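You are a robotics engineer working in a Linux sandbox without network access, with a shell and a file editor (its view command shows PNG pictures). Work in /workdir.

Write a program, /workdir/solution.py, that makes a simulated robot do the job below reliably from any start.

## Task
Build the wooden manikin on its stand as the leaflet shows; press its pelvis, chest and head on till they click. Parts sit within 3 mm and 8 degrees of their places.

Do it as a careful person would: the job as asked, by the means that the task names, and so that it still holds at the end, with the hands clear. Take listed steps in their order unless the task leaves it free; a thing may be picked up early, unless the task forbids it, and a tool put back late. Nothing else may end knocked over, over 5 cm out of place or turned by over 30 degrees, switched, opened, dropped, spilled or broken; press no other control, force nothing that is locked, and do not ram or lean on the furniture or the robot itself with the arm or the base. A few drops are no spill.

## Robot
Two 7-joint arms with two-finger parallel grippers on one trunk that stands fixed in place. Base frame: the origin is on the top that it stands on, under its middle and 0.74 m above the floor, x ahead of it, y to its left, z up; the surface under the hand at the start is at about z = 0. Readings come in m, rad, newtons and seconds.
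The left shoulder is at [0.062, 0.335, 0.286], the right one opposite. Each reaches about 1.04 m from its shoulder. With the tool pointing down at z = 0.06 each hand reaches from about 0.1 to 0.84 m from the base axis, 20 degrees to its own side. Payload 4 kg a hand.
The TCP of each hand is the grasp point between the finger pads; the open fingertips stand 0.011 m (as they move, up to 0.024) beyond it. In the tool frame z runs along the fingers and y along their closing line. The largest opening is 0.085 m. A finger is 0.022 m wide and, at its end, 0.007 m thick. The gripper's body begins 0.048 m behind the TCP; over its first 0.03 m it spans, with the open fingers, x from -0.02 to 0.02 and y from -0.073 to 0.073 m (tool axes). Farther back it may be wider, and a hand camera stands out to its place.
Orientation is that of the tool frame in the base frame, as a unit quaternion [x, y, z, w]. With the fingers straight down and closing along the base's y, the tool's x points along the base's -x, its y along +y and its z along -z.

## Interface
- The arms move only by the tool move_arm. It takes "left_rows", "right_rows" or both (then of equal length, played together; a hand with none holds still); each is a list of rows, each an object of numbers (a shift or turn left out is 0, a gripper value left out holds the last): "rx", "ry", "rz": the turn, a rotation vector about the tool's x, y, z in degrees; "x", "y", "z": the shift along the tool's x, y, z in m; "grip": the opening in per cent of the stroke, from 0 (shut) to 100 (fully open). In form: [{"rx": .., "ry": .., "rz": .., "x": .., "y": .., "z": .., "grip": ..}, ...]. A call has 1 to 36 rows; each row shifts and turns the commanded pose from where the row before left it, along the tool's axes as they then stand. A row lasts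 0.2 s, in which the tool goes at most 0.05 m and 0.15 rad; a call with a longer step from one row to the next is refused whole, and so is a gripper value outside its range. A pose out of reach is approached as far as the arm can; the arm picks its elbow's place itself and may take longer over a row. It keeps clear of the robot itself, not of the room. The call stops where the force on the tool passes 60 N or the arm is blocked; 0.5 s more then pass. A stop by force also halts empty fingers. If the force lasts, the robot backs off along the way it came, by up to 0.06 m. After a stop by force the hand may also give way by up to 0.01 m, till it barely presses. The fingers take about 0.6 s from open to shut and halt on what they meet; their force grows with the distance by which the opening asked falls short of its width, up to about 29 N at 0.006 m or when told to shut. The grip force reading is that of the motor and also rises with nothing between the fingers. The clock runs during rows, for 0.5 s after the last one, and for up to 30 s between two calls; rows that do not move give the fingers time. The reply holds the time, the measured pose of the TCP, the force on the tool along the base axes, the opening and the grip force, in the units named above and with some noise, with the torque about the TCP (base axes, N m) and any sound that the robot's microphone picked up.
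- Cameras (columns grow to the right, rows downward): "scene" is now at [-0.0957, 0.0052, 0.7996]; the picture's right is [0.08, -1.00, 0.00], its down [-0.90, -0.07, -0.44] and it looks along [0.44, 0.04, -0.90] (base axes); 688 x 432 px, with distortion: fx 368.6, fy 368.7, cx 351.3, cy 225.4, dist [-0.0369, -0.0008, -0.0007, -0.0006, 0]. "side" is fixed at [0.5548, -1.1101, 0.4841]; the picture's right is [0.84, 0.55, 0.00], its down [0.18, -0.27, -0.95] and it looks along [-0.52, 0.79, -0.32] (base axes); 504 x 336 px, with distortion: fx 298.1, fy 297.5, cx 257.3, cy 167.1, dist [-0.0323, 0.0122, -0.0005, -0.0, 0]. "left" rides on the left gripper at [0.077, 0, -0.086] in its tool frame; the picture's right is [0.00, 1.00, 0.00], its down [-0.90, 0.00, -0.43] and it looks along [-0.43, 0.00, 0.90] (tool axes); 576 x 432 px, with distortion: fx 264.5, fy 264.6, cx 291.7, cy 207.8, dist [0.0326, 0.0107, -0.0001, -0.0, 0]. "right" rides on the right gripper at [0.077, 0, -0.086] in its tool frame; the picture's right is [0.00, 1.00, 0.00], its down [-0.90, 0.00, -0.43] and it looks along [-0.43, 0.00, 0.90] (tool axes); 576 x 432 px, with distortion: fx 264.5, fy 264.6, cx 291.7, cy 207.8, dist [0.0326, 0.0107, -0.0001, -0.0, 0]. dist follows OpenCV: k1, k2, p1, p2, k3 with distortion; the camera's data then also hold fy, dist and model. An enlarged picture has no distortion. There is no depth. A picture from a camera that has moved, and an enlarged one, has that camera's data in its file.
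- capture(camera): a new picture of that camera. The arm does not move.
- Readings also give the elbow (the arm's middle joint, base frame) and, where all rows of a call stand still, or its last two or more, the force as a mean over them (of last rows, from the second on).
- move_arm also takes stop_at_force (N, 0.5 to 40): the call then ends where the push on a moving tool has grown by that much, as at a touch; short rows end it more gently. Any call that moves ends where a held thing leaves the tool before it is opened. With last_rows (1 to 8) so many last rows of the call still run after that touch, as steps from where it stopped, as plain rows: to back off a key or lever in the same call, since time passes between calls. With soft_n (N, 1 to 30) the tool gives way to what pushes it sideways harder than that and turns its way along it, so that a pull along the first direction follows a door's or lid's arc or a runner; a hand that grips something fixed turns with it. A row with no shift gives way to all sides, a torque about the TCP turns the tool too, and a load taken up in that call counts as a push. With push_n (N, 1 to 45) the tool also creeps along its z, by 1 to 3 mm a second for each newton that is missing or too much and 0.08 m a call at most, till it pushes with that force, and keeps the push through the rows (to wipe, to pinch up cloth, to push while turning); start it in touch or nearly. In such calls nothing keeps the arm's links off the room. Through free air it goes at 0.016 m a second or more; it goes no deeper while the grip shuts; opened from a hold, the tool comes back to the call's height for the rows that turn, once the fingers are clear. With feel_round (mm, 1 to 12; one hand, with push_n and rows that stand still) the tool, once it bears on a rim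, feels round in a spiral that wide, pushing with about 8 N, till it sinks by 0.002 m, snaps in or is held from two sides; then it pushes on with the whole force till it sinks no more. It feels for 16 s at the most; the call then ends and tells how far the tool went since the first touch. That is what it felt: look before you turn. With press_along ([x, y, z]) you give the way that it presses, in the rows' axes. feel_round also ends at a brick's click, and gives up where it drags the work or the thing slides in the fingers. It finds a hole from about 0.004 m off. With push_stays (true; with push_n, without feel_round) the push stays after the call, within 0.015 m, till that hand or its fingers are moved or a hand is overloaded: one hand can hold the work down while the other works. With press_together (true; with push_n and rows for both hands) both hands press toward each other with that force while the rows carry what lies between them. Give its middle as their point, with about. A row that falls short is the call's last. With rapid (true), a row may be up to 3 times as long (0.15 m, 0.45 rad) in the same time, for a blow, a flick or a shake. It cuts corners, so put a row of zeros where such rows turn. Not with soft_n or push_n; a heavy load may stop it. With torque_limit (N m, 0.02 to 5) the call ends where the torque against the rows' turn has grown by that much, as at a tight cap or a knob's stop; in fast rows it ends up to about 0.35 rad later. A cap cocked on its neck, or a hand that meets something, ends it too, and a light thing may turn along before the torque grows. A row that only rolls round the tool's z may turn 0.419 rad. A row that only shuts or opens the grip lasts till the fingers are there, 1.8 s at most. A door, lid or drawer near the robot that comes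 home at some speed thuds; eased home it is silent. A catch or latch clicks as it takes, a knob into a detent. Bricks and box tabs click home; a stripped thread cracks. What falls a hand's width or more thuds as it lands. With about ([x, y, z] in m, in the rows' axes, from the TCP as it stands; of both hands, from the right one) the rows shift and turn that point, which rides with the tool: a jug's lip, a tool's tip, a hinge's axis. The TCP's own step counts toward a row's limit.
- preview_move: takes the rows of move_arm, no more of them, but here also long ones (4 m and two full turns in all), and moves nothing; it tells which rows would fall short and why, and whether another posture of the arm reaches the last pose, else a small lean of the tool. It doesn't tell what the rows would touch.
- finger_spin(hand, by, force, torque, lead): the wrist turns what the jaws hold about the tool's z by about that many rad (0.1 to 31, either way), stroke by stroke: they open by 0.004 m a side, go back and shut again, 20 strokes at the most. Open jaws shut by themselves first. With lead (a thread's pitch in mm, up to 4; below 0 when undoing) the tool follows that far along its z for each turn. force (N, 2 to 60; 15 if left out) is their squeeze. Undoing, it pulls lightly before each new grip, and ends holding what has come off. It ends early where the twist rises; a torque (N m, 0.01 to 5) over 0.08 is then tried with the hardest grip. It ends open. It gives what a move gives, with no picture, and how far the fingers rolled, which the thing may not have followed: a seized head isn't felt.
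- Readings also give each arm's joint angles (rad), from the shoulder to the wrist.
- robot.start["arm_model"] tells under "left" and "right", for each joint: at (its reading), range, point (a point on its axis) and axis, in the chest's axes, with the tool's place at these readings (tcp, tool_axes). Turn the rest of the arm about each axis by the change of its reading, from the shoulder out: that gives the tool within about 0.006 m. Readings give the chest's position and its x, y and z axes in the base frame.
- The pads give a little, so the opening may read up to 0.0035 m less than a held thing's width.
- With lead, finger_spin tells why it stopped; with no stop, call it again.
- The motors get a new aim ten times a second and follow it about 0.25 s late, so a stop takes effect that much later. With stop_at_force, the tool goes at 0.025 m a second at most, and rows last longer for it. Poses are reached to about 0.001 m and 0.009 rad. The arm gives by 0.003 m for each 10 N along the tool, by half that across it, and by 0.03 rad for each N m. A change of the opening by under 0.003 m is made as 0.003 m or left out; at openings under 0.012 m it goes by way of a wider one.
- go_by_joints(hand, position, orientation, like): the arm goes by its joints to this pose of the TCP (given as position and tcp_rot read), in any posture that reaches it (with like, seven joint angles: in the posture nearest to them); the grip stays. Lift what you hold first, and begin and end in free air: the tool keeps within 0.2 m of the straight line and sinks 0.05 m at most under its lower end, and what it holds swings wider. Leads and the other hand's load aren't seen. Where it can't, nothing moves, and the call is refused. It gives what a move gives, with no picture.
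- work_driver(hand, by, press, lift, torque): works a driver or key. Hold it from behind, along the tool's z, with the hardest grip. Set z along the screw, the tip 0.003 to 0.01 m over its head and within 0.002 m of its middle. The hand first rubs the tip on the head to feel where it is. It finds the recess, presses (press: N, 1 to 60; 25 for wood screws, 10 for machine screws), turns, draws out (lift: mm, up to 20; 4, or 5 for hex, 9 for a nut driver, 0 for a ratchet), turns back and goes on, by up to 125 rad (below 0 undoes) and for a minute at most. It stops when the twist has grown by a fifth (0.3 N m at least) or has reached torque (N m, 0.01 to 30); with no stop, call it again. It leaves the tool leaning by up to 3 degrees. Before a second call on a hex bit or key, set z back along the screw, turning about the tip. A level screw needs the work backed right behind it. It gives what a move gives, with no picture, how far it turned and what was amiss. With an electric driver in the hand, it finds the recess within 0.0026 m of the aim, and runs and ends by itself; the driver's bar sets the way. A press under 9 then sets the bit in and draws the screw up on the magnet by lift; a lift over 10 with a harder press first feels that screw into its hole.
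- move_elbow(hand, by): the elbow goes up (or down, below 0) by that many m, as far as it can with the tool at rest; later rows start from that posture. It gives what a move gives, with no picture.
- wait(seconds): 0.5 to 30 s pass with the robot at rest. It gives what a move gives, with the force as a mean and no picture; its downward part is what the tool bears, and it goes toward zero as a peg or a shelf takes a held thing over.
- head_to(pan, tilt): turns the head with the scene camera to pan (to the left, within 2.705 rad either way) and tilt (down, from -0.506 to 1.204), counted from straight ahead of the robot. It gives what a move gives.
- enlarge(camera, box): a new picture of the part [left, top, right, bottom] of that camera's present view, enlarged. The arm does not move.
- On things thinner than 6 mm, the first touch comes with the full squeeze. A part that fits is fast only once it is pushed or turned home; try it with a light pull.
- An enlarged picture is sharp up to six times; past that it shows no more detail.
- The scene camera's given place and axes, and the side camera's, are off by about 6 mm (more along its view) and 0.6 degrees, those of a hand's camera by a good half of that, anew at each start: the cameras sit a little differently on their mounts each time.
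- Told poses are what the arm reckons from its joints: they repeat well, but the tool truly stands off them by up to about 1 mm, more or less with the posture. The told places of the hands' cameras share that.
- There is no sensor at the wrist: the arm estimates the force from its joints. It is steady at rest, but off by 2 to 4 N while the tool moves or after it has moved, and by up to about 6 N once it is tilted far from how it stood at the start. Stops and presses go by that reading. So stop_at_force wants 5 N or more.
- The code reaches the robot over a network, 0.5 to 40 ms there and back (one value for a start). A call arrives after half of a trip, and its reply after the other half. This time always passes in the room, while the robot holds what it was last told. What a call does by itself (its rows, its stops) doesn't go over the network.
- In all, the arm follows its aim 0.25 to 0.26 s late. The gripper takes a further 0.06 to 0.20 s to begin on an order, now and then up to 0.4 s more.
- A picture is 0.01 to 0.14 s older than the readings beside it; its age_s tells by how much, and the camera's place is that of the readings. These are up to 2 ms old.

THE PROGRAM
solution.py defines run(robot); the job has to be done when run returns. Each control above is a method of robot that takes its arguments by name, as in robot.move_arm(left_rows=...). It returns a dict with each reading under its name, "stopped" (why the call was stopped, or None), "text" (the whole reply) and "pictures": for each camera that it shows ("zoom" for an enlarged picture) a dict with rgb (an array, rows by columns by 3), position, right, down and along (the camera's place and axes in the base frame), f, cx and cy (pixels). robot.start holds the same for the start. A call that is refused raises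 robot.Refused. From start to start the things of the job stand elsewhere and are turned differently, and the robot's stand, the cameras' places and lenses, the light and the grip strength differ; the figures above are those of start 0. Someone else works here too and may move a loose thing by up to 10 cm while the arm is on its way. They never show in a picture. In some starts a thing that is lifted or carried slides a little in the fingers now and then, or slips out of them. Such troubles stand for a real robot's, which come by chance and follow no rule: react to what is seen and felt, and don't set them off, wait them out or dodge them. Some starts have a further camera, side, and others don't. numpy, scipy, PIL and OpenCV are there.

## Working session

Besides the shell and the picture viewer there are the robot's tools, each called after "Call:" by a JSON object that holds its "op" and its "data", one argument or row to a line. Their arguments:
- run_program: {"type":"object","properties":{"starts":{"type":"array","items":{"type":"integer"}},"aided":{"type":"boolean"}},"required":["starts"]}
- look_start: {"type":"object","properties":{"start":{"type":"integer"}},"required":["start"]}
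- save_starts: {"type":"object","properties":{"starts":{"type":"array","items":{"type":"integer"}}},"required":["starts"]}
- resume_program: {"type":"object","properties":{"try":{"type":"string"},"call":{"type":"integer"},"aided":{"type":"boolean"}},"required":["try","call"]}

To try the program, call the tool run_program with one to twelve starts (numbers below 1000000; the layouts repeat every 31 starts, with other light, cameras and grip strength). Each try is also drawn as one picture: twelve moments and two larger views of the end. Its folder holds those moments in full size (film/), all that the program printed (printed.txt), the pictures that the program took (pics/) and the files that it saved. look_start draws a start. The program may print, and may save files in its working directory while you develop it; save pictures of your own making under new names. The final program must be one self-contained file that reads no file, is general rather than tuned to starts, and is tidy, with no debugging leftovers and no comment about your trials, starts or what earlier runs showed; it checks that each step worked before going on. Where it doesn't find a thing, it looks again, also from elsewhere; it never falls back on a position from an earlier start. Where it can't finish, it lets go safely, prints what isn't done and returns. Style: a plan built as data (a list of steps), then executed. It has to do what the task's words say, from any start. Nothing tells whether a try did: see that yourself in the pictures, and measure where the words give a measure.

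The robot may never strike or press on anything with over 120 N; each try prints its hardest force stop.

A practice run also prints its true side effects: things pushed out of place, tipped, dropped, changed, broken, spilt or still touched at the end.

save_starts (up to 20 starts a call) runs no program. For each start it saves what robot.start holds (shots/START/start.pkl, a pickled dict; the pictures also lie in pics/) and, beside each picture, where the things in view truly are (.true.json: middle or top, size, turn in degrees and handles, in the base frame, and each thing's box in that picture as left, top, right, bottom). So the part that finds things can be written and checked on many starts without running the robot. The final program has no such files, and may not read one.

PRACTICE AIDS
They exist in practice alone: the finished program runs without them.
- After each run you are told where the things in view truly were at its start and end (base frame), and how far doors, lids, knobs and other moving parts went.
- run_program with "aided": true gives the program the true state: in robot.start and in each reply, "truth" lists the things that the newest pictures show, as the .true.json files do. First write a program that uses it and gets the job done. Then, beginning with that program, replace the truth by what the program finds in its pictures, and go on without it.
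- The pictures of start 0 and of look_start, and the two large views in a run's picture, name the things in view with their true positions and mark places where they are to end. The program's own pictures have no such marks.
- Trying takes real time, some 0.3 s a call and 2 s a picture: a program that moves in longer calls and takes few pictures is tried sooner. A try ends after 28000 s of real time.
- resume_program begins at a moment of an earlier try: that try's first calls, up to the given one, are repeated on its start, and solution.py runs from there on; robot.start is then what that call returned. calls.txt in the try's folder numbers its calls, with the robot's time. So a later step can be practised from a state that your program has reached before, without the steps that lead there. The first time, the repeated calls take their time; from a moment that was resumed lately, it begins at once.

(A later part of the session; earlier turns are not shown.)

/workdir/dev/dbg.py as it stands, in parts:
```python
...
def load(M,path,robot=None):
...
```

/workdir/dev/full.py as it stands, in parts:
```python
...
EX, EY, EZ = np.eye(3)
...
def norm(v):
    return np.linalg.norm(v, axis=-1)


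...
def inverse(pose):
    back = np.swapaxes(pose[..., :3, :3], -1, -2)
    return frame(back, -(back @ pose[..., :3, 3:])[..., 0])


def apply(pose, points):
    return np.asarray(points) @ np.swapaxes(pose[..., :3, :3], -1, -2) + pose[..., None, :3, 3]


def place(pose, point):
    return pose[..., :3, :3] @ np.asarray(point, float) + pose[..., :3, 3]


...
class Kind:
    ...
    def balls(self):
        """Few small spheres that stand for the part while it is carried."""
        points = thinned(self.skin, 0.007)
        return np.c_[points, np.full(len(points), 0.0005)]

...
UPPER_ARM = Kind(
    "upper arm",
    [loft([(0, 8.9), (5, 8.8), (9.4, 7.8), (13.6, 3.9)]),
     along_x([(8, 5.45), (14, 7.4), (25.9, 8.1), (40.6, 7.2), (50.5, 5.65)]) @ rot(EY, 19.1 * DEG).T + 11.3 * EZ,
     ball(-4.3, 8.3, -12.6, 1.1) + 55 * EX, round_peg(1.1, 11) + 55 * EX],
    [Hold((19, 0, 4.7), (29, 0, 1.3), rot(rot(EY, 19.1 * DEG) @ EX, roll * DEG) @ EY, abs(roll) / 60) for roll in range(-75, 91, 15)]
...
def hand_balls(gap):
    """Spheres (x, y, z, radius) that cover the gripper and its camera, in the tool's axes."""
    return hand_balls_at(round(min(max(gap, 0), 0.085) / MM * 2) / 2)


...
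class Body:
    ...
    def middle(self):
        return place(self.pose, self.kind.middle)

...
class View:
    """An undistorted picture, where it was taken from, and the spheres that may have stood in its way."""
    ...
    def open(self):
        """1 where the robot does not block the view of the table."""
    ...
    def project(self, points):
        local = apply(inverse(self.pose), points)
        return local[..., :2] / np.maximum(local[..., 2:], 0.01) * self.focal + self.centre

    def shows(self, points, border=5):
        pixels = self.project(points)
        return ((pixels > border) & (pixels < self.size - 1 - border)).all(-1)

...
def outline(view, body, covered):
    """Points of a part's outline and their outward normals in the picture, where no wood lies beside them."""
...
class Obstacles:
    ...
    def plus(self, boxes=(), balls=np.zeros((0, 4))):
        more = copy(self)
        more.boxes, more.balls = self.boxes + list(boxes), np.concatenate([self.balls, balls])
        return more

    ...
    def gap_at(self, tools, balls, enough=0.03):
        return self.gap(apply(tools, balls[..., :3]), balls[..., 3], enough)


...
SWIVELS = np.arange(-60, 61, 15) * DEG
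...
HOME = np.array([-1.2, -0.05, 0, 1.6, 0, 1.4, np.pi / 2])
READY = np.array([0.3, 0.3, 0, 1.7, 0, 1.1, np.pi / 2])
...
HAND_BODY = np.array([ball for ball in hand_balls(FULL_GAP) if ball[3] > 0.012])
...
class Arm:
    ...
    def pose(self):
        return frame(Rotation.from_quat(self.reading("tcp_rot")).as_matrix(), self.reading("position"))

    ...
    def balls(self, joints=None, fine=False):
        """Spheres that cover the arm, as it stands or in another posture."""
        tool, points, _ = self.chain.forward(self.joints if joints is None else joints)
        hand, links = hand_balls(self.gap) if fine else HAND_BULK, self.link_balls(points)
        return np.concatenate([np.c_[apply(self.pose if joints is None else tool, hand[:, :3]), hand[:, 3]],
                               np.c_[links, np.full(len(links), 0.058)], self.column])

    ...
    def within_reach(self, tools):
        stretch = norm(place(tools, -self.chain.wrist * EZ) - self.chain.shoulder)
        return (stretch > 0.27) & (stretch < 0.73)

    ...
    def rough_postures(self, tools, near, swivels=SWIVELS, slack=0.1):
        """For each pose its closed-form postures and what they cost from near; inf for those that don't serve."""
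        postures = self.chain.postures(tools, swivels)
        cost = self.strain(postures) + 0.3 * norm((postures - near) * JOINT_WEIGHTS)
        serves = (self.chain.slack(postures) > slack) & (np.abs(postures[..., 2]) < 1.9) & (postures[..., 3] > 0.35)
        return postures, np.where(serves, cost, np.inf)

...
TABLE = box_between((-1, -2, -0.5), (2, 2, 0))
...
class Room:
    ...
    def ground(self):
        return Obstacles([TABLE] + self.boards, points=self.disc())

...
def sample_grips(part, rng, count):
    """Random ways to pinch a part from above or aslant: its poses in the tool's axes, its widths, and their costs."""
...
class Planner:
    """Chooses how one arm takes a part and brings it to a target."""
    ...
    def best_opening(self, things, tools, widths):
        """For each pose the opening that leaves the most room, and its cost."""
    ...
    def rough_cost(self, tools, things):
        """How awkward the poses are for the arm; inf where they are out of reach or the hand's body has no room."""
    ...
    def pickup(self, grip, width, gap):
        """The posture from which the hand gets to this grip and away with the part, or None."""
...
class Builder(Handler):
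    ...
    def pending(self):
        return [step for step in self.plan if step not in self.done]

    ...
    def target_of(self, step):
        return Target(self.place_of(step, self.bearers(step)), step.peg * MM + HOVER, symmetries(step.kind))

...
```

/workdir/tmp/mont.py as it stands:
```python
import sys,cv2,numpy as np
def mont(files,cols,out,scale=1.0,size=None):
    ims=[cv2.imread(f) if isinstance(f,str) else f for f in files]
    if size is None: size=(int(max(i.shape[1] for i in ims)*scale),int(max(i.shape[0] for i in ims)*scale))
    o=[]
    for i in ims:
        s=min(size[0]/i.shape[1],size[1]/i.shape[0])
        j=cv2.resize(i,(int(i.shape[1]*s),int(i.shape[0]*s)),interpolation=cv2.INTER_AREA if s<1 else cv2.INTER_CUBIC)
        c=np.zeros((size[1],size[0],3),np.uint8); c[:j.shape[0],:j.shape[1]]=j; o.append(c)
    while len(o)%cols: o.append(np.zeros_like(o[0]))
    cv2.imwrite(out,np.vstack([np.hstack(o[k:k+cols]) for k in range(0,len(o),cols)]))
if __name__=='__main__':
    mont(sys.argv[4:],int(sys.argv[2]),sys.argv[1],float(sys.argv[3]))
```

Call:
{"op": "run_program", "data": {
  "starts": [6,8,9,10,11,12]
}}

```text
start 6: the program ran to its end; ended at 1810 s after 1122 calls; force stops 0; side effects: none; picture: runs/016_start6/film.png
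truly, at the start (base frame, m): manikin foot middle [0.314, 0.274, 0.03], turned -18.0 degrees; manikin shin middle [0.436, 0.332, 0.036], turned -156.0 degrees; manikin thigh middle [0.283, 0.394, 0.05], turned 150.0 degrees; manikin foot middle [0.416, -0.139, 0.016], turned 22.0 degrees; manikin shin middle [0.163, 0.307, 0.036], turned -77.0 degrees; manikin thigh middle [0.168, 0.033, 0.036], turned -114.0 degrees; manikin waist middle [0.414, 0.277, 0.009], turned 14.0 degrees; manikin upper arm middle [0.137, 0.091, 0.008], turned 153.0 degrees; manikin forearm middle [0.281, -0.053, 0.052], turned -90.0 degrees; manikin upper arm middle [0.401, 0.16, 0.008], turned 160.0 degrees; manikin forearm middle [0.281, -0.123, 0.052], turned -90.0 degrees; manikin pelvis middle [0.355, 0.482, 0.013], turned 174.0 degrees; manikin chest middle [0.403, -0.039, 0.017], turned -2.0 degrees; manikin head middle [0.244, 0.33, 0.028], turned 17.0 degrees; peg board middle [0.286, 0.346, 0.021], turned -91.0 degrees; peg board middle [0.283, -0.05, 0.021], turned -90.0 degrees
truly, at the end (base frame, m): manikin foot middle [0.24, 0.157, 0.026], turned -91.0 degrees; manikin shin middle [0.25, 0.123, 0.067], turned -111.0 degrees; manikin thigh middle [0.249, 0.123, 0.128], turned 83.0 degrees; manikin foot middle [0.24, 0.123, 0.026], turned -90.0 degrees; manikin shin middle [0.249, 0.157, 0.067], turned 22.0 degrees; manikin thigh middle [0.25, 0.157, 0.128], turned 41.0 degrees; manikin waist middle [0.249, 0.14, 0.198], turned 23.0 degrees; manikin upper arm middle [0.249, 0.205, 0.245], turned 90.0 degrees; manikin forearm middle [0.249, 0.236, 0.281], turned -88.0 degrees; manikin upper arm middle [0.249, 0.075, 0.245], turned -90.0 degrees; manikin forearm middle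 [0.249, 0.045, 0.281], turned -91.0 degrees; manikin pelvis middle [0.249, 0.14, 0.188], turned -91.0 degrees; manikin chest middle [0.249, 0.14, 0.243], turned -90.0 degrees; manikin head middle [0.249, 0.14, 0.289], turned 2.0 degrees; frame side middle [0.297, -0.71, 0.051], turned 0.0 degrees; frame side middle [0.297, -0.775, 0.051], turned 0.0 degrees

start 8: the program ran to its end; ended at 1814 s after 1246 calls; force stops 0; side effects: none; picture: runs/016_start8/film.png
truly, at the start (base frame, m): manikin foot middle [0.361, 0.506, 0.016], turned -54.0 degrees; manikin shin middle [0.348, 0.611, 0.05], turned 61.0 degrees; manikin thigh middle [0.125, 0.586, 0.036], turned 72.0 degrees; manikin foot middle [0.256, 0.11, 0.016], turned 82.0 degrees; manikin shin middle [0.333, 0.183, 0.05], turned -84.0 degrees; manikin thigh middle [0.124, 0.214, 0.036], turned -76.0 degrees; manikin waist middle [0.247, 0.776, 0.009], turned -180.0 degrees; manikin upper arm middle [0.358, 0.767, 0.008], turned -168.0 degrees; manikin forearm middle [0.296, 0.244, 0.052], turned -89.0 degrees; manikin upper arm middle [0.418, 0.185, 0.008], turned -94.0 degrees; manikin forearm middle [0.297, 0.174, 0.052], turned -89.0 degrees; manikin pelvis middle [0.208, 0.534, 0.027], turned 19.0 degrees; manikin chest middle [0.356, 0.393, 0.017], turned 97.0 degrees; manikin head middle [0.305, 0.711, 0.028], turned -34.0 degrees; top rail middle [0.288, -0.075, 0.007], turned 0.0 degrees; window mount middle [0.37, -0.23, 0.053], turned -90.0 degrees
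truly, at the end (base frame, m): manikin foot middle [0.237, 0.458, 0.026], turned -89.0 degrees; manikin shin middle [0.247, 0.424, 0.067], turned -61.0 degrees; manikin thigh middle [0.246, 0.458, 0.128], turned 113.0 degrees; manikin foot middle [0.238, 0.424, 0.026], turned -88.0 degrees; manikin shin middle [0.246, 0.458, 0.067], turned -119.0 degrees; manikin thigh middle [0.247, 0.424, 0.128], turned -156.0 degrees; manikin waist middle [0.246, 0.441, 0.198], turned -160.0 degrees; manikin upper arm middle [0.247, 0.506, 0.245], turned 90.0 degrees; manikin forearm middle [0.247, 0.537, 0.281], turned -89.0 degrees; manikin upper arm middle [0.247, 0.376, 0.245], turned -90.0 degrees; manikin forearm middle [0.247, 0.345, 0.281], turned -89.0 degrees; manikin pelvis middle [0.247, 0.441, 0.188], turned -90.0 degrees; manikin chest middle [0.247, 0.441, 0.243], turned -90.0 degrees; manikin head middle [0.247, 0.441, 0.289], turned -42.0 degrees; peg board middle [0.283, 0.63, 0.021], turned -90.0 degrees; frame side middle [0.297, -0.475, 0.051], turned 0.0 degrees

start 9: the program ran to its end; ended at 1425 s after 918 calls; force stops 0; side effects: none; picture: runs/016_start9/film.png
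truly, at the start (base frame, m): manikin foot middle [0.403, 0.086, 0.016], turned -158.0 degrees; manikin shin middle [0.364, 0.308, 0.05], turned -26.0 degrees; manikin thigh middle [0.136, 0.011, 0.036], turned 82.0 degrees; manikin foot middle [0.259, -0.19, 0.016], turned -38.0 degrees; manikin shin middle [0.149, 0.081, 0.036], turned 149.0 degrees; manikin thigh middle [0.247, 0.011, 0.05], turned 85.0 degrees; manikin waist middle [0.376, 0.469, 0.009], turned 130.0 degrees; manikin upper arm middle [0.282, 0.254, 0.022], turned -87.0 degrees; manikin forearm middle [0.297, -0.056, 0.052], turned -90.0 degrees; manikin upper arm middle [0.153, 0.206, 0.008], turned 118.0 degrees; manikin forearm middle [0.296, -0.126, 0.052], turned -90.0 degrees; manikin pelvis middle [0.243, 0.397, 0.027], turned -119.0 degrees; manikin chest middle [0.152, -0.122, 0.017], turned 26.0 degrees; manikin head middle [0.39, 0.194, 0.014], turned -32.0 degrees; peg board middle [0.299, -0.053, 0.021], turned -90.0 degrees; manikin stand middle [0.25, 0.14, 0.086], turned -90.0 degrees
truly, at the end (base frame, m): manikin foot middle [0.241, 0.157, 0.026], turned -90.0 degrees; manikin shin middle [0.25, 0.122, 0.067], turned -21.0 degrees; manikin thigh middle [0.25, 0.157, 0.128], turned 11.0 degrees; manikin foot middle [0.241, 0.123, 0.026], turned -90.0 degrees; manikin shin middle [0.25, 0.157, 0.067], turned -117.0 degrees; manikin thigh middle [0.25, 0.123, 0.128], turned 72.0 degrees; manikin waist middle [0.25, 0.14, 0.198], turned 116.0 degrees; manikin upper arm middle [0.25, 0.075, 0.245], turned -90.0 degrees; manikin forearm middle [0.25, 0.235, 0.281], turned -97.0 degrees; manikin upper arm middle [0.25, 0.205, 0.245], turned 90.0 degrees; manikin forearm middle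 [0.251, 0.044, 0.281], turned -94.0 degrees; manikin pelvis middle [0.25, 0.14, 0.188], turned -90.0 degrees; manikin chest middle [0.25, 0.14, 0.243], turned -90.0 degrees; manikin head middle [0.25, 0.14, 0.289], turned 121.0 degrees; frame side middle [0.297, -0.71, 0.051], turned 0.0 degrees; frame side middle [0.297, -0.775, 0.051], turned 0.0 degrees

start 10: the program ran to its end; ended at 1451 s after 1037 calls; force stops 0; side effects: none; picture: runs/016_start10/film.png
truly, at the start (base frame, m): manikin foot middle [0.392, 0.505, 0.016], turned -151.0 degrees; manikin shin middle [0.427, 0.394, 0.036], turned -151.0 degrees; manikin thigh middle [0.319, 0.689, 0.05], turned 129.0 degrees; manikin foot middle [0.405, 0.577, 0.016], turned -147.0 degrees; manikin shin middle [0.335, 0.422, 0.036], turned -163.0 degrees; manikin thigh middle [0.331, 0.357, 0.011], turned -60.0 degrees; manikin waist middle [0.17, 0.621, 0.009], turned 9.0 degrees; manikin upper arm middle [0.263, 0.793, 0.008], turned 34.0 degrees; manikin forearm middle [0.263, 0.228, 0.052], turned -90.0 degrees; manikin upper arm middle [0.397, 0.147, 0.008], turned 87.0 degrees; manikin forearm middle [0.262, 0.158, 0.052], turned -90.0 degrees; manikin pelvis middle [0.174, 0.554, 0.015], turned -154.0 degrees; manikin chest middle [0.394, 0.269, 0.017], turned -53.0 degrees; manikin head middle [0.152, 0.705, 0.014], turned -176.0 degrees; top rail middle [0.288, -0.075, 0.007], turned 0.0 degrees; window mount middle [0.37, -0.23, 0.053], turned -90.0 degrees
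truly, at the end (base frame, m): manikin foot middle [0.241, 0.457, 0.026], turned -88.0 degrees; manikin shin middle [0.25, 0.422, 0.067], turned -159.0 degrees; manikin thigh middle [0.25, 0.422, 0.128], turned 103.0 degrees; manikin foot middle [0.241, 0.423, 0.026], turned -90.0 degrees; manikin shin middle [0.25, 0.457, 0.067], turned -84.0 degrees; manikin thigh middle [0.25, 0.457, 0.128], turned 96.0 degrees; manikin waist middle [0.25, 0.44, 0.198], turned 1.0 degrees; manikin upper arm middle [0.25, 0.505, 0.245], turned 90.0 degrees; manikin forearm middle [0.251, 0.345, 0.281], turned -91.0 degrees; manikin upper arm middle [0.25, 0.375, 0.245], turned -90.0 degrees; manikin forearm middle [0.25, 0.535, 0.281], turned -93.0 degrees; manikin pelvis middle [0.25, 0.44, 0.188], turned -90.0 degrees; manikin chest middle [0.25, 0.44, 0.243], turned -90.0 degrees; manikin head middle [0.25, 0.44, 0.289], turned -95.0 degrees; peg board middle [0.283, 0.63, 0.021], turned -90.0 degrees; frame side middle [0.297, -0.475, 0.051], turned 0.0 degrees

start 11: the program ran to its end; ended at 4099 s after 1957 calls; force stops 0; side effects: none; picture: runs/016_start11/film.png
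truly, at the start (base frame, m): manikin foot middle [0.394, 0.199, 0.016], turned -26.0 degrees; manikin shin middle [0.423, -0.149, 0.036], turned -176.0 degrees; manikin thigh middle [0.176, 0.313, 0.036], turned -177.0 degrees; manikin foot middle [0.404, 0.006, 0.016], turned 22.0 degrees; manikin shin middle [0.145, -0.077, 0.036], turned 106.0 degrees; manikin thigh middle [0.273, -0.379, 0.05], turned -79.0 degrees; manikin waist middle [0.144, 0.165, 0.009], turned -59.0 degrees; manikin upper arm middle [0.252, 0.313, 0.008], turned -23.0 degrees; manikin forearm middle [0.246, -0.266, 0.052], turned -111.0 degrees; manikin upper arm middle [0.147, -0.344, 0.015], turned -80.0 degrees; manikin forearm middle [0.22, -0.331, 0.052], turned -111.0 degrees; manikin pelvis middle [0.116, 0.206, 0.013], turned -42.0 degrees; manikin chest middle [0.122, -0.192, 0.017], turned 33.0 degrees; manikin head middle [0.421, -0.068, 0.014], turned 55.0 degrees; peg board middle [0.283, 0.18, 0.021], turned -90.0 degrees; manikin leaflet middle [0.595, -0.058, 0.133], turned -87.0 degrees
truly, at the end (base frame, m): manikin foot middle [0.241, 0.008, 0.026], turned -91.0 degrees; manikin shin middle [0.25, -0.027, 0.067], turned -26.0 degrees; manikin thigh middle [0.25, 0.007, 0.128], turned -79.0 degrees; manikin foot middle [0.24, -0.027, 0.026], turned -91.0 degrees; manikin shin middle [0.25, 0.007, 0.067], turned 87.0 degrees; manikin thigh middle [0.25, -0.026, 0.128], turned 82.0 degrees; manikin waist middle [0.25, -0.009, 0.198], turned -87.0 degrees; manikin upper arm middle [0.25, -0.075, 0.245], turned -90.0 degrees; manikin forearm middle [0.409, -0.076, 0.038], turned -77.0 degrees; manikin upper arm middle [0.147, -0.344, 0.015], turned -80.0 degrees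; manikin forearm middle [0.426, 0.296, 0.006], turned 43.0 degrees; manikin pelvis middle [0.25, -0.01, 0.188], turned -90.0 degrees; manikin chest middle [0.25, -0.01, 0.243], turned -90.0 degrees; manikin head middle [0.25, -0.01, 0.289], turned 49.0 degrees; acrylic pane middle [0.33, -0.68, 0.053], turned -90.0 degrees; window mount middle [0.37, -0.68, 0.053], turned -90.0 degrees

start 12: the program ran to its end; ended at 1652 s after 1125 calls; force stops 0; side effects: none; picture: runs/016_start12/film.png
truly, at the start (base frame, m): manikin foot middle [0.157, 0.579, 0.016], turned 143.0 degrees; manikin shin middle [0.443, 0.339, 0.036], turned 44.0 degrees; manikin thigh middle [0.393, 0.467, 0.036], turned 37.0 degrees; manikin foot middle [0.408, 0.18, 0.016], turned -72.0 degrees; manikin shin middle [0.35, 0.181, 0.05], turned -4.0 degrees; manikin thigh middle [0.409, 0.255, 0.011], turned -98.0 degrees; manikin waist middle [0.165, 0.442, 0.009], turned 96.0 degrees; manikin upper arm middle [0.404, 0.627, 0.008], turned 55.0 degrees; manikin forearm middle [0.281, 0.247, 0.052], turned -90.0 degrees; manikin upper arm middle [0.399, 0.38, 0.008], turned 104.0 degrees; manikin forearm middle [0.281, 0.177, 0.052], turned -90.0 degrees; manikin pelvis middle [0.384, 0.762, 0.013], turned 122.0 degrees; manikin chest middle [0.143, 0.207, 0.017], turned -97.0 degrees; manikin head middle [0.121, 0.7, 0.014], turned 158.0 degrees; peg board middle [0.283, 0.63, 0.021], turned -90.0 degrees; top rail middle [0.288, -0.075, 0.007], turned 0.0 degrees
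truly, at the end (base frame, m): manikin foot middle [0.241, 0.457, 0.026], turned -90.0 degrees; manikin shin middle [0.25, 0.423, 0.067], turned 35.0 degrees; manikin thigh middle [0.25, 0.423, 0.128], turned -89.0 degrees; manikin foot middle [0.241, 0.423, 0.026], turned -91.0 degrees; manikin shin middle [0.25, 0.457, 0.067], turned 34.0 degrees; manikin thigh middle [0.25, 0.457, 0.128], turned -120.0 degrees; manikin waist middle [0.25, 0.44, 0.198], turned -33.0 degrees; manikin upper arm middle [0.251, 0.505, 0.245], turned 89.0 degrees; manikin forearm middle [0.252, 0.536, 0.281], turned -89.0 degrees; manikin upper arm middle [0.249, 0.375, 0.245], turned -91.0 degrees; manikin forearm middle [0.249, 0.344, 0.281], turned -92.0 degrees; manikin pelvis middle [0.25, 0.44, 0.188], turned -90.0 degrees; manikin chest middle [0.25, 0.44, 0.243], turned -91.0 degrees; manikin head middle [0.25, 0.44, 0.289], turned 71.0 degrees; peg board middle [0.283, 0.63, 0.021], turned -90.0 degrees; frame side middle [0.297, -0.475, 0.051], turned 0.0 degrees
```

```bash
cd /workdir; for s in 6 8 9 10 11 12; do echo == $s; grep "PRINT\|CRASH\|NOVIEW\|SLID\|ALT\|REFUSED\|reopen\|Traceback" runs/016_start$s/log.txt | cut -c1-190 | head -40; done
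```

```text
== 6
  186 c211        > REFUSED go_by_joints go_by_joints was refused: it found no way there; nothing moved {'hand': '', 'position': array([0.37, 0.09, 0.22]), 'orientation': array([ 0.93, -0.  
  187 c214        > REFUSED go_by_joints go_by_joints was refused: it found no way there; nothing moved {'hand': '', 'position': array([0.37, 0.09, 0.22]), 'orientation': array([ 0.93, -0.  
  188 c217        > REFUSED go_by_joints go_by_joints was refused: it found no way there; nothing moved {'hand': '', 'position': array([0.37, 0.09, 0.22]), 'orientation': array([ 0.93, -0.  
  189 c219        > REFUSED go_by_joints go_by_joints was refused: it found no way there; nothing moved {'hand': '', 'position': array([0.35, 0.12, 0.25]), 'orientation': array([ 0.9 , -0.06
  190 c222        > REFUSED go_by_joints go_by_joints was refused: it found no way there; nothing moved {'hand': '', 'position': array([0.37, 0.09, 0.22]), 'orientation': array([ 0.93, -0.  
  274 c343      NOVIEW left
  311 c384      NOVIEW right
  322 c385      NOVIEW right
  387 c472  PRINT Trouble at 'put on the pelvis': the pelvis cannot be brought to its place as it is held.
  498 c603    SLID waist [-1.23 -1.86 -0.17] [-0.52 -2.46 -0.53]
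  543 c660  PRINT Trouble at 'put on the chest': the right arm has no free way.
  556 c671       SLID chest [-0.49  1.57 -0.57] [-0.84 -0.38 -2.61]
  699 c863    SLID upper arm [-0.2  -0.59  1.5 ] [1.87 0.48 0.19]
  724 c879        > REFUSED go_by_joints go_by_joints was refused: it found no way there; nothing moved {'hand': '', 'position': array([-0.06, -0.27,  0.66]), 'orientation': array([-0.39,  0
  755 c944      > REFUSED go_by_joints go_by_joints was refused: it found no way there; nothing moved {'hand': '', 'position': array([ 0.17, -0.13,  0.65]), 'orientation': array([-0.1 ,  0.7
  757 c946      > REFUSED go_by_joints go_by_joints was refused: it found no way there; nothing moved {'hand': '', 'position': array([ 0.15, -0.05,  0.68]), 'orientation': array([-0.43,  0.5
  883 c1122 PRINT The manikin is built.
== 8
  238 c344  PRINT Trouble at 'put on the left shin': the shin does not go on its peg.
  250 c355       SLID shin [0.09 0.2  2.34] [ 0.13 -0.23  0.03]
  314 c430  PRINT Trouble at 'put on the left shin': the right arm was stopped on its way: stopped (right hand): the held thing left the tool; the commanded pose is now the measured one.
  779 c1098 PRINT Trouble at 'put on the left forearm': the left arm was stopped on its way: stopped (left hand): the held thing left the tool; the commanded pose is now the measured one.
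  888 c1246 PRINT The manikin is built.
== 9
  131 c107      NOVIEW right
  309 c375      NOVIEW left
  385 c482    SLID waist [-0.82 -0.5  -1.45] [  1.78 -17.26  -0.1 ]
  402 c493      NOVIEW right
  549 c700        > REFUSED go_by_joints go_by_joints was refused: it found no way there; nothing moved {'hand': '', 'position': array([0.03, 0.58, 0.52]), 'orientation': array([ 0.38,  0.39
  681 c876    reopen put on the right forearm
  681 c876  PRINT Trouble at 'look the figure over': a part has left its place.
  716 c918  PRINT The manikin is built.
== 10
  530 c654       > REFUSED go_by_joints go_by_joints was refused: it found no way there; nothing moved {'hand': '', 'position': array([0.31, 0.44, 0.3 ]), 'orientation': array([ 0.  ,  0.9 ,
  584 c729      NOVIEW right
  597 c734      NOVIEW right
  735 c941        > REFUSED go_by_joints go_by_joints was refused: it found no way there; nothing moved {'hand': '', 'position': array([0.54, 0.27, 0.56]), 'orientation': array([0.04, 0.52, 
  736 c943        > REFUSED go_by_joints go_by_joints was refused: it found no way there; nothing moved {'hand': '', 'position': array([0.57, 0.24, 0.59]), 'orientation': array([0.07, 0.53, 
  737 c945        > REFUSED go_by_joints go_by_joints was refused: it found no way there; nothing moved {'hand': '', 'position': array([0.61, 0.21, 0.62]), 'orientation': array([0.16, 0.51, 
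  738 c947        > REFUSED go_by_joints go_by_joints was refused: it found no way there; nothing moved {'hand': '', 'position': array([0.58, 0.26, 0.63]), 'orientation': array([0.07, 0.51, 
  738 c949        > REFUSED go_by_joints go_by_joints was refused: it found no way there; nothing moved {'hand': '', 'position': array([0.6 , 0.22, 0.68]), 'orientation': array([0.08, 0.51, 
  800 c1037 PRINT The manikin is built.
== 11
  438 c567     SLID chest [-2.33 -0.63  0.88] [ 1.04 -0.01 -0.02]
  441 c571      fit75 fit_load ALT3/27 chest d[-2.1 -0.   1.9] r[-1.1  4.4 -0.7] 61-23/146 a0.70 
  488 c636     fit85 fit_load ALT4/27 head d[0.6 0.1 2.1] r[ 0.3 19.2 -0. ] 42-5/82 a0.81 
  612 c769    SLID forearm [-0.84 -1.3  -0.65] [-0.39  1.23  0.04]
  806 c870      fit124 fit_load ALT1/2 forearm d[-0.6  0.   3.2] r[-0.  -1.  -0.8] 32-0/124 a0.86 
  855 c896    SLID forearm [-1.02  0.7  -0.98] [0.63 0.79 0.49]
  947 c954  PRINT Trouble at 'put on the right upper arm': the upper arm does not get to its place.
 1102 c1050   SLID forearm [-1.07 -0.79 -1.16] [-0.98  0.84 -0.39]
 1334 c1191 PRINT Trouble at 'put on the right upper arm': the upper arm does not get to its place.
 1580 c1338 PRINT Trouble at 'put on the right upper arm': the left hand was stopped: stopped in row 2 (left hand): the held thing left the tool; the commanded pose is now the measured one.
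 1753 c1432   SLID forearm [0.45 0.55 0.5 ] [-3.58  1.46  1.2 ]
 1973 c1551 PRINT Trouble at 'put on the right upper arm': the right arm was stopped on its way: stopped (right hand): the held thing left the tool; the commanded pose is now the measured on
 2344 c1771 PRINT Trouble at 'put on the right upper arm': the upper arm does not get to its place.
 2457 c1839    NOVIEW right
 2457 c1839   SLID forearm [-0.16  1.98 -0.26] [0.14 2.05 0.25]
 2499 c1862   SLID forearm [-0.04 -1.38  0.73] [ 1.48 -1.03 -0.94]
 2537 c1886 PRINT Trouble at 'put on the right upper arm': the left arm was stopped on its way: stopped (left hand): the held thing left the tool; the commanded pose is now the measured one.
 2647 c1954 PRINT Trouble at 'put on the right upper arm': the left arm was stopped on its way: stopped (left hand): the held thing left the tool; the commanded pose is now the measured one.
 2649 c1957 PRINT Not done: put on the right upper arm; put on the left forearm; put on the right forearm; look the figure over; take the hands away.
== 12
  338 c469       > REFUSED go_by_joints go_by_joints was refused: it found no way there; nothing moved {'hand': '', 'position': array([0.46, 0.77, 0.17]), 'orientation': array([ 0.95, -0.06,
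  339 c471       > REFUSED go_by_joints go_by_joints was refused: it found no way there; nothing moved {'hand': '', 'position': array([0.48, 0.77, 0.2 ]), 'orientation': array([ 0.94,  0.02,
  339 c473       > REFUSED go_by_joints go_by_joints was refused: it found no way there; nothing moved {'hand': '', 'position': array([0.52, 0.8 , 0.3 ]), 'orientation': array([ 0.9 , -0.06,
  340 c475       > REFUSED go_by_joints go_by_joints was refused: it found no way there; nothing moved {'hand': '', 'position': array([0.52, 0.79, 0.31]), 'orientation': array([ 0.9 ,  0.01,
  341 c477       > REFUSED go_by_joints go_by_joints was refused: it found no way there; nothing moved {'hand': '', 'position': array([0.55, 0.8 , 0.32]), 'orientation': array([ 0.89, -0.05,
  341 c478  PRINT Trouble at 'put on the pelvis': the left arm finds no way.
  342 c480         > REFUSED go_by_joints go_by_joints was refused: it found no way there; nothing moved {'hand': '', 'position': array([0.58, 0.74, 0.34]), 'orientation': array([ 0.78,  0.4
  343 c482         > REFUSED go_by_joints go_by_joints was refused: it found no way there; nothing moved {'hand': '', 'position': array([0.6 , 0.74, 0.29]), 'orientation': array([ 0.79,  0.4
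  343 c484         > REFUSED go_by_joints go_by_joints was refused: it found no way there; nothing moved {'hand': '', 'position': array([0.6 , 0.78, 0.34]), 'orientation': array([ 0.72,  0.4
  344 c486         > REFUSED go_by_joints go_by_joints was refused: it found no way there; nothing moved {'hand': '', 'position': array([0.65, 0.76, 0.35]), 'orientation': array([ 0.72,  0.4
  345 c488         > REFUSED go_by_joints go_by_joints was refused: it found no way there; nothing moved {'hand': '', 'position': array([0.66, 0.79, 0.43]), 'orientation': array([ 0.72,  0.4
  345 c489  PRINT Trouble at 'put on the pelvis': the left arm finds no way.
  350 c492         > REFUSED go_by_joints go_by_joints was refused: it found no way there; nothing moved {'hand': '', 'position': array([0.5 , 0.13, 0.53]), 'orientation': array([0.67, 0.42,
  351 c494         > REFUSED go_by_joints go_by_joints was refused: it found no way there; nothing moved {'hand': '', 'position': array([0.47, 0.08, 0.23]), 'orientation': array([0.92, 0.19,
  353 c497         > REFUSED go_by_joints go_by_joints was refused: it found no way there; nothing moved {'hand': '', 'position': array([0.63, 0.05, 0.3 ]), 'orientation': array([0.85, 0.3 ,
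  354 c499         > REFUSED go_by_joints go_by_joints was refused: it found no way there; nothing moved {'hand': '', 'position': array([0.65, 0.07, 0.45]), 'orientation': array([0.78, 0.31,
  355 c501         > REFUSED go_by_joints go_by_joints was refused: it found no way there; nothing moved {'hand': '', 'position': array([0.65, 0.08, 0.44]), 'orientation': array([0.79, 0.29,
  355 c502  PRINT Trouble at 'put on the pelvis': the left arm finds no way.
  580 c771       > REFUSED go_by_joints go_by_joints was refused: it found no way there; nothing moved {'hand': '', 'position': array([0.36, 0.54, 0.35]), 'orientation': array([0.48, 0.8 , 0
  581 c773       > REFUSED go_by_joints go_by_joints was refused: it found no way there; nothing moved {'hand': '', 'position': array([0.44, 0.52, 0.36]), 'orientation': array([0.95, 0.2 , 0
  582 c776       > REFUSED go_by_joints go_by_joints was refused: it found no way there; nothing moved {'hand': '', 'position': array([0.54, 0.38, 0.37]), 'orientation': array([0.9 , 0.21, 0
  680 c923    SLID upper arm [0.15 0.09 0.64] [-5.01  0.54 -0.3 ]
  744 c1034   SLID forearm [-1.3   0.81  0.  ] [-0.33  1.94  0.82]
  806 c1125 PRINT The manikin is built.
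```

```bash
cd /workdir; cat > tmp/L.sh <<'E'
#!/bin/bash
awk -v a=$2 -v b=$3 '{c=substr($2,2)+0; if(c>=a && c<=b) print}' runs/$1/log.txt | grep -v "^.\{12\} *\(check_load\|choose\|let_go\|settle \|sight\|free_hands\|note\|bring\)" | cut -c1-${4:-200}
E
chmod +x tmp/L.sh; tmp/L.sh 016_start11 740 960 | grep "pick G\|set_down \|put \|!!" | head -30; ls runs/016_start11/states | head -50 | tr '\n' ' '
```

```text
  570 c753   check_seat put on the left upper arm 
  570 c753  put put on the right upper arm
  599 c753   pick G(left forearm@[ 219.61 -330.81   52.95] w14.9 gap19.9 cost0.8 z[-0.16 -0.28 -0.94] rise8)
  612 c769   set_down left 
  619 c780    fit108 set_down forearm d[-0.1 -0.3  0.5] r[-0.2  0.2 -0.5] 180-0/181,164-1/165 a0.98 
  650 c780   pick G(left forearm@[ 244.87 -265.68   53.06] w14.6 gap19.6 cost0.8 z[-0.07 -0.09 -0.99] rise8)
  661 c793   set_down left 
  666 c803    fit112 set_down forearm d[-0.1  0.1  0.6] r[ 0.1 -0.   1.4] 85-27/112,91-9/100 a0.81 
  694 c803   pick G(left forearm@[ 143.76 -135.75   39.86] w14.7 gap19.7 cost0.7 z[-0.02  0.01 -1.  ] rise8)
  703 c815   set_down left 
  708 c826    fit116 set_down forearm d[-0.1 -1.   0.6] r[ 0.5  0.4 -0.6] 104-19/124,111-0/111 a0.90 
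  742 c826   pick G(right forearm@[ 401.02 -154.62   39.32] w14.7 gap19.7 cost0.4 z[-0. -0. -1.] rise8)
  755 c842   set_down right 
  761 c852    fit120 set_down forearm d[-0.   0.5  0.4] r[-0.3 -0.  -0.1] 133-0/136,116-4/120 a0.96 
  792 c852   pick G(left forearm@[449.59  60.    38.9 ] w14.9 gap19.9 cost0.4 z[ 0.05  0.01 -1.  ] rise8)
  804 c867   set_down left 
  815 c882    fit126 set_down forearm d[-0.2  0.   0.4] r[ -0.1   0.5 -15.5] 119-20/144,117-6/123 a0.88 
  843 c882   pick G(left forearm@[314.24 142.36  53.61] w14.9 gap19.9 cost0.5 z[-0.07  0.1  -0.99] rise8)
  855 c896   set_down left 
  860 c906    fit130 set_down forearm d[-0.1 -0.5  0.6] r[ 0.   0.1 -0.5] 155-0/155,135-0/135 a0.98 
  887 c906   pick G(right forearm@[422.73  -4.57  39.24] w14.4 gap19.4 cost0.4 z[ 0.03 -0.03 -1.  ] rise8)
  900 c921   set_down right 
  905 c931    fit134 set_down forearm d[0.  0.5 0.9] r[ 0.1  0.2 -0.5] 121-22/143,125-1/126 a0.90 
  932 c931   pick G(right forearm@[ 415.33 -319.3    38.96] w14.7 gap19.7 cost0.6 z[-0.38  0.17 -0.91] rise8)
  943 c944   set_down right 
  947 c954    fit138 set_down forearm d[-0.3 -0.1  0. ] r[-0.2  0.1 -0. ] 196-1/198,173-1/176 a0.98 
  947 c954   !! Trouble the upper arm does not get to its place
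  947 c954  PRINT Trouble at 'put on the right upper arm': the upper arm does not get to its place.
s1191.pkl s1230.pkl s1338.pkl s1372.pkl s138.pkl s1551.pkl s1586.pkl s1771.pkl s1802.pkl s1886.pkl s1919.pkl s203.pkl s257.pkl s302.pkl s349.pkl s396.pkl s479.pkl s488.pkl s543.pkl s610.pkl s620.pkl s698.pkl s708.pkl s753.pkl s77.pkl s954.pkl s986.pkl t1191.pkl t1338.pkl t1551.pkl t1771.pkl t1886.pkl t1954.pkl t954.pkl w1839.pkl 
```

View /workdir/runs/016_start11/film.png

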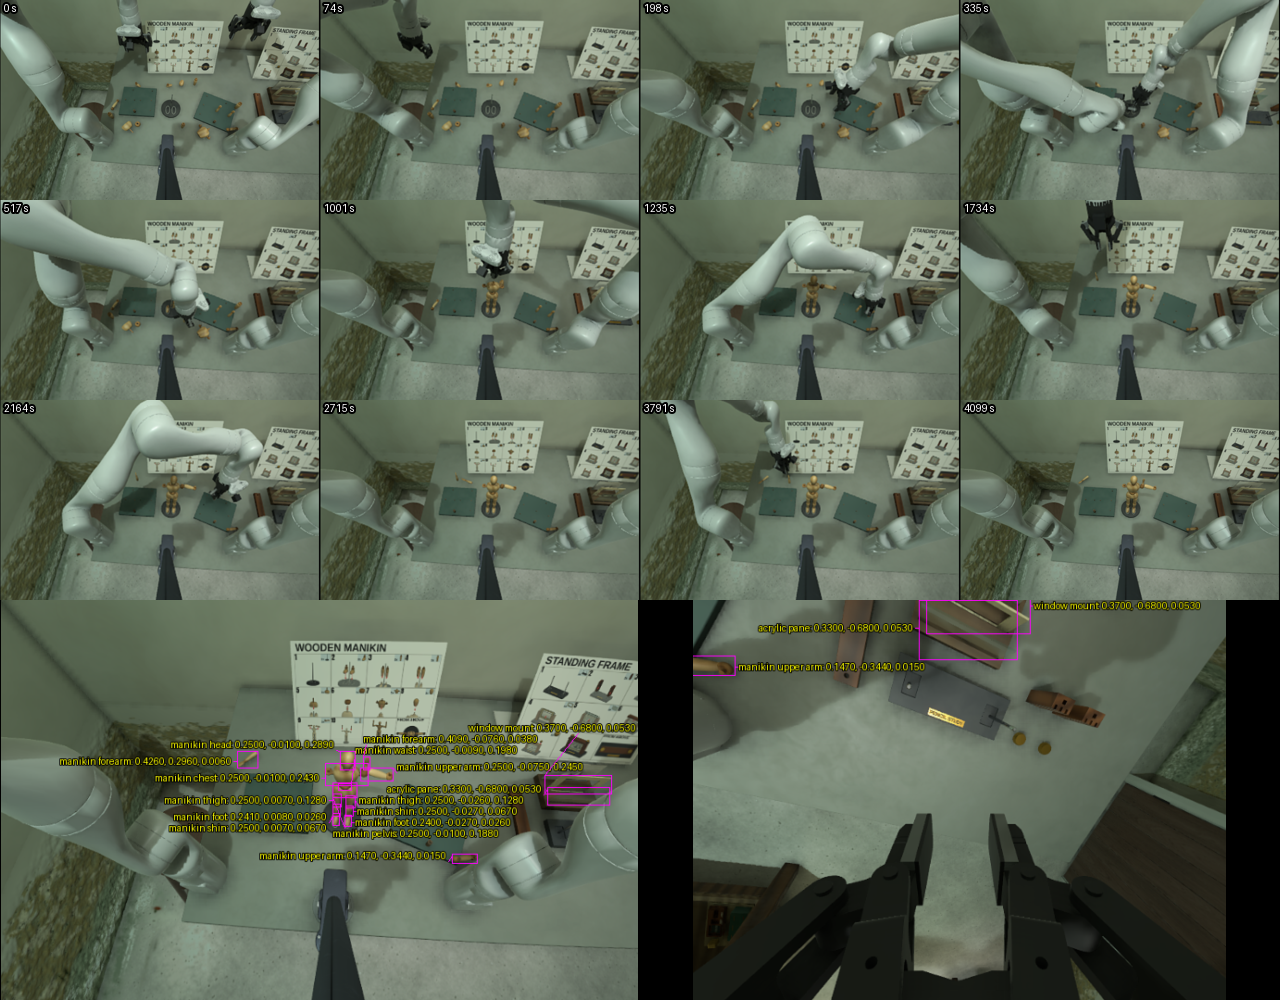

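```bash
cd /workdir; cat > tmp/st.py <<'E'
import sys,time; sys.path.insert(0,'/workdir/dev')
import numpy as np, full as F, dbg
from full import *
def ld(run,name): return dbg.load(vars(F),f'/workdir/runs/{run}/states/{name}.pkl')
E
cat > tmp/q1.py <<'E'
from st import *
b=ld('016_start11','s986'); room=b.room
part=[p for p in room.loose if p.kind is UPPER_ARM][0]; print(part.middle,part.pose)
for arm in room.arms:
    g,w,c=sample_grips(part,room.rng,3000); picks=part.pose@inverse(g)
    step=b.pending()[0]
    P=Planner(room,arm,part,b.target_of(step))
    wr=arm.within_reach(picks); print(arm.hand,len(g),'reach',wr.sum(), 'stretch',np.percentile(norm(place(picks,-arm.chain.wrist*EZ)-arm.chain.shoulder),[0,10,50,90,100]))
    body=P.before.plus([TABLE]).gap_at(picks,HAND_BODY,0.005)>0.004; print('body',body.sum(),(body&wr).sum())
    rp=np.isfinite(arm.rough_postures(picks,READY,SWIVELS[::2],0.1)[1].min(1)); print('post',rp.sum(),(rp&wr&body).sum())
    ok=np.flatnonzero(rp&wr&body)
    if len(ok):
        gaps,cost=P.best_opening(P.before,picks[ok],w[ok]); print('open',np.isfinite(cost).sum(),np.sort(cost)[:5])
        good=[ (P.pickup(g[i],w[i],gp) is not None) for i,gp,cc in zip(ok,gaps,cost) if np.isfinite(cc)][:200]; print('pickup',sum(good),len(good))
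print(room.arms[1].column, room.arms[1].balls(HOME))
E
cd tmp; python q1.py
```

```text
[ 0.15 -0.34  0.02] [[ 0.16  0.91 -0.37  0.14]
 [-0.98  0.12 -0.15 -0.32]
 [-0.09  0.39  0.92  0.02]
 [ 0.    0.    0.    1.  ]]
left 933 reach 499 stretch [0.38 0.45 0.71 0.95 1.01]
body 135 85
post 490 83
open 0 [inf inf inf inf inf]
pickup 0 0
right 915 reach 284 stretch [0.05 0.08 0.2  0.34 0.42]
body 104 31
post 274 29
open 0 [inf inf inf inf inf]
pickup 0 0
[[ 0.06 -0.33  0.    0.05]
 [ 0.06 -0.33  0.03  0.05]
 [ 0.06 -0.33  0.05  0.05]
 [ 0.06 -0.33  0.08  0.05]
 [ 0.06 -0.33  0.1   0.05]
 [ 0.06 -0.33  0.13  0.05]
 [ 0.06 -0.33  0.16  0.05]
 [ 0.06 -0.33  0.18  0.05]
 [ 0.06 -0.33  0.21  0.06]
 [ 0.06 -0.33  0.23  0.06]
 [ 0.06 -0.33  0.26  0.06]
 [ 0.06 -0.33  0.29  0.06]] [[ 0.18 -0.65  0.48  0.02]
 [ 0.19 -0.66  0.5   0.02]
 [ 0.17 -0.62  0.49  0.02]
 [ 0.18 -0.64  0.52  0.04]
 [ 0.26 -0.61  0.5   0.02]
 [ 0.23 -0.62  0.52  0.01]
 [ 0.18 -0.63  0.56  0.05]
 [ 0.18 -0.62  0.59  0.05]
 [ 0.17 -0.62  0.62  0.05]
 [ 0.17 -0.61  0.66  0.05]
 [ 0.17 -0.61  0.69  0.05]
 [ 0.14 -0.65  0.5   0.02]
 [ 0.14 -0.64  0.51  0.02]
 [ 0.15 -0.66  0.5   0.02]
 [ 0.15 -0.66  0.51  0.02]
 [ 0.21 -0.59  0.55  0.02]
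 [ 0.22 -0.62  0.55  0.02]
 [ 0.23 -0.64  0.56  0.02]
 [ 0.23 -0.58  0.55  0.02]
 [ 0.24 -0.61  0.55  0.02]
 [ 0.25 -0.63  0.56  0.02]
 [ 0.19 -0.66  0.4   0.03]
 [ 0.19 -0.65  0.45  0.03]
 [ 0.2  -0.69  0.42  0.03]
 [ 0.2  -0.69  0.46  0.03]
 [ 0.18 -0.62  0.4   0.03]
 [ 0.17 -0.61  0.44  0.03]
 [ 0.06 -0.33  0.29  0.06]
 [ 0.05 -0.33  0.36  0.06]
 [ 0.05 -0.33  0.43  0.06]
 [ 0.05 -0.32  0.5   0.06]
 [ 0.05 -0.32  0.57  0.06]
 [ 0.05 -0.32  0.64  0.06]
 [ 0.05 -0.31  0.71  0.06]
 [ 0.05 -0.31  0.71  0.06]
 [ 0.07 -0.36  0.71  0.06]
 [ 0.09 -0.41  0.71  0.06]
 [ 0.11 -0.46  0.71  0.06]
 [ 0.13 -0.51  0.71  0.06]
 [ 0.15 -0.55  0.71  0.06]
 [ 0.17 -0.6   0.71  0.06]
 [ 0.06 -0.33  0.    0.05]
 [ 0.06 -0.33  0.03  0.05]
 [ 0.06 -0.33  0.05  0.05]
 [ 0.06 -0.33  0.08  0.05]
 [ 0.06 -0.33  0.1   0.05]
 [ 0.06 -0.33  0.13  0.05]
 [ 0.06 -0.33  0.16  0.05]
 [ 0.06 -0.33  0.18  0.05]
 [ 0.06 -0.33  0.21  0.06]
 [ 0.06 -0.33  0.23  0.06]
 [ 0.06 -0.33  0.26  0.06]
 [ 0.06 -0.33  0.29  0.06]]
```

```bash
cd /workdir/tmp; cat > q2.py <<'E'
from st import *
import pickle,cv2
from mont import mont
b=ld('016_start11','s986'); room=b.room
part=[p for p in room.loose if p.kind is UPPER_ARM][0]
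d=pickle.load(open('/workdir/runs/016_start11/sv2.pkl','rb'))
ims=[]
near=room.clutter[norm(room.clutter-part.middle)<0.08]; print('clutter near',len(near),near[:5])
for v in d['views']:
    V=View(v,v['pose'],v['tint'],v['screens'])
    if not V.shows(part.middle[None],20)[0]: continue
    s=4; c=V.project(part.middle[None])[0]; M=np.array([[s,0,240-s*c[0]],[0,s,200-s*c[1]]])
    im=cv2.warpAffine(V.rgb[...,::-1].copy(),M,(480,400),flags=cv2.INTER_CUBIC); im=(255*(im/255.)**.7).astype(np.uint8)
    pr=lambda p:(V.project(p)@M[:,:2].T+M[:,2]).astype(np.int32)
    for q in pr(outline(V,part,np.zeros(V.rgb.shape[:2],np.uint8))[0]): cv2.circle(im,tuple(q.tolist()),1,(0,255,0),-1)
    for pose,h in room.boards: cv2.polylines(im,[pr(apply(pose,np.array([(1,1,1),(1,-1,1),(-1,-1,1),(-1,1,1)])*h))],True,(255,0,0))
    if len(near):
        for q in pr(near): cv2.circle(im,tuple(q.tolist()),1,(0,0,255),-1)
    ims.append(im)
mont(ims,min(4,len(ims)),'m.png',size=(480,400))
for arm in room.arms:
    g,w,c=sample_grips(part,room.rng,6000); picks=part.pose@inverse(g)
    P=Planner(room,arm,part,b.target_of(b.pending()[0]))
    ok=np.flatnonzero(np.isfinite(P.rough_cost(picks,P.before)))
    balls=np.array([hand_balls(x+0.005) for x in w[ok]])
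    f=P.before.gap_at(picks[ok],balls,0.007); h=P.ground.gap_at(picks[ok],balls,0.003)
    o=np.argsort(-np.minimum(f,h))[:8]; print(arm.hand,len(ok)); print(np.c_[f[o],h[o],w[ok][o]]*1e3,c[ok][o])
E
python q2.py
```

```text
clutter near 12 [[ 0.22 -0.33  0.02]
 [ 0.22 -0.33  0.02]
 [ 0.22 -0.33  0.02]
 [ 0.22 -0.33  0.02]
 [ 0.22 -0.33  0.02]]
left 157
[[ 1.98 -2.02 17.55]
 [ 7.   -2.05 17.55]
 [-2.17 -1.96 19.19]
 [ 4.27 -2.46 17.55]
 [ 7.   -2.68 17.55]
 [ 7.   -2.73 16.02]
 [ 0.9  -2.73 16.05]
 [ 7.   -2.74 17.55]] [2.24 1.73 0.64 1.34 2.29 2.65 2.07 1.86]
right 64
[[ 7.   -2.52 17.55]
 [ 7.   -2.98 19.19]
 [ 2.2  -3.42 17.55]
 [ 4.58 -3.44 17.55]
 [ 7.   -3.49 19.19]
 [ 7.   -3.55 17.55]
 [ 7.   -3.67 16.03]
 [ 7.   -3.74 17.55]] [2.35 0.39 1.19 1.67 0.34 0.72 1.59 1.05]
```

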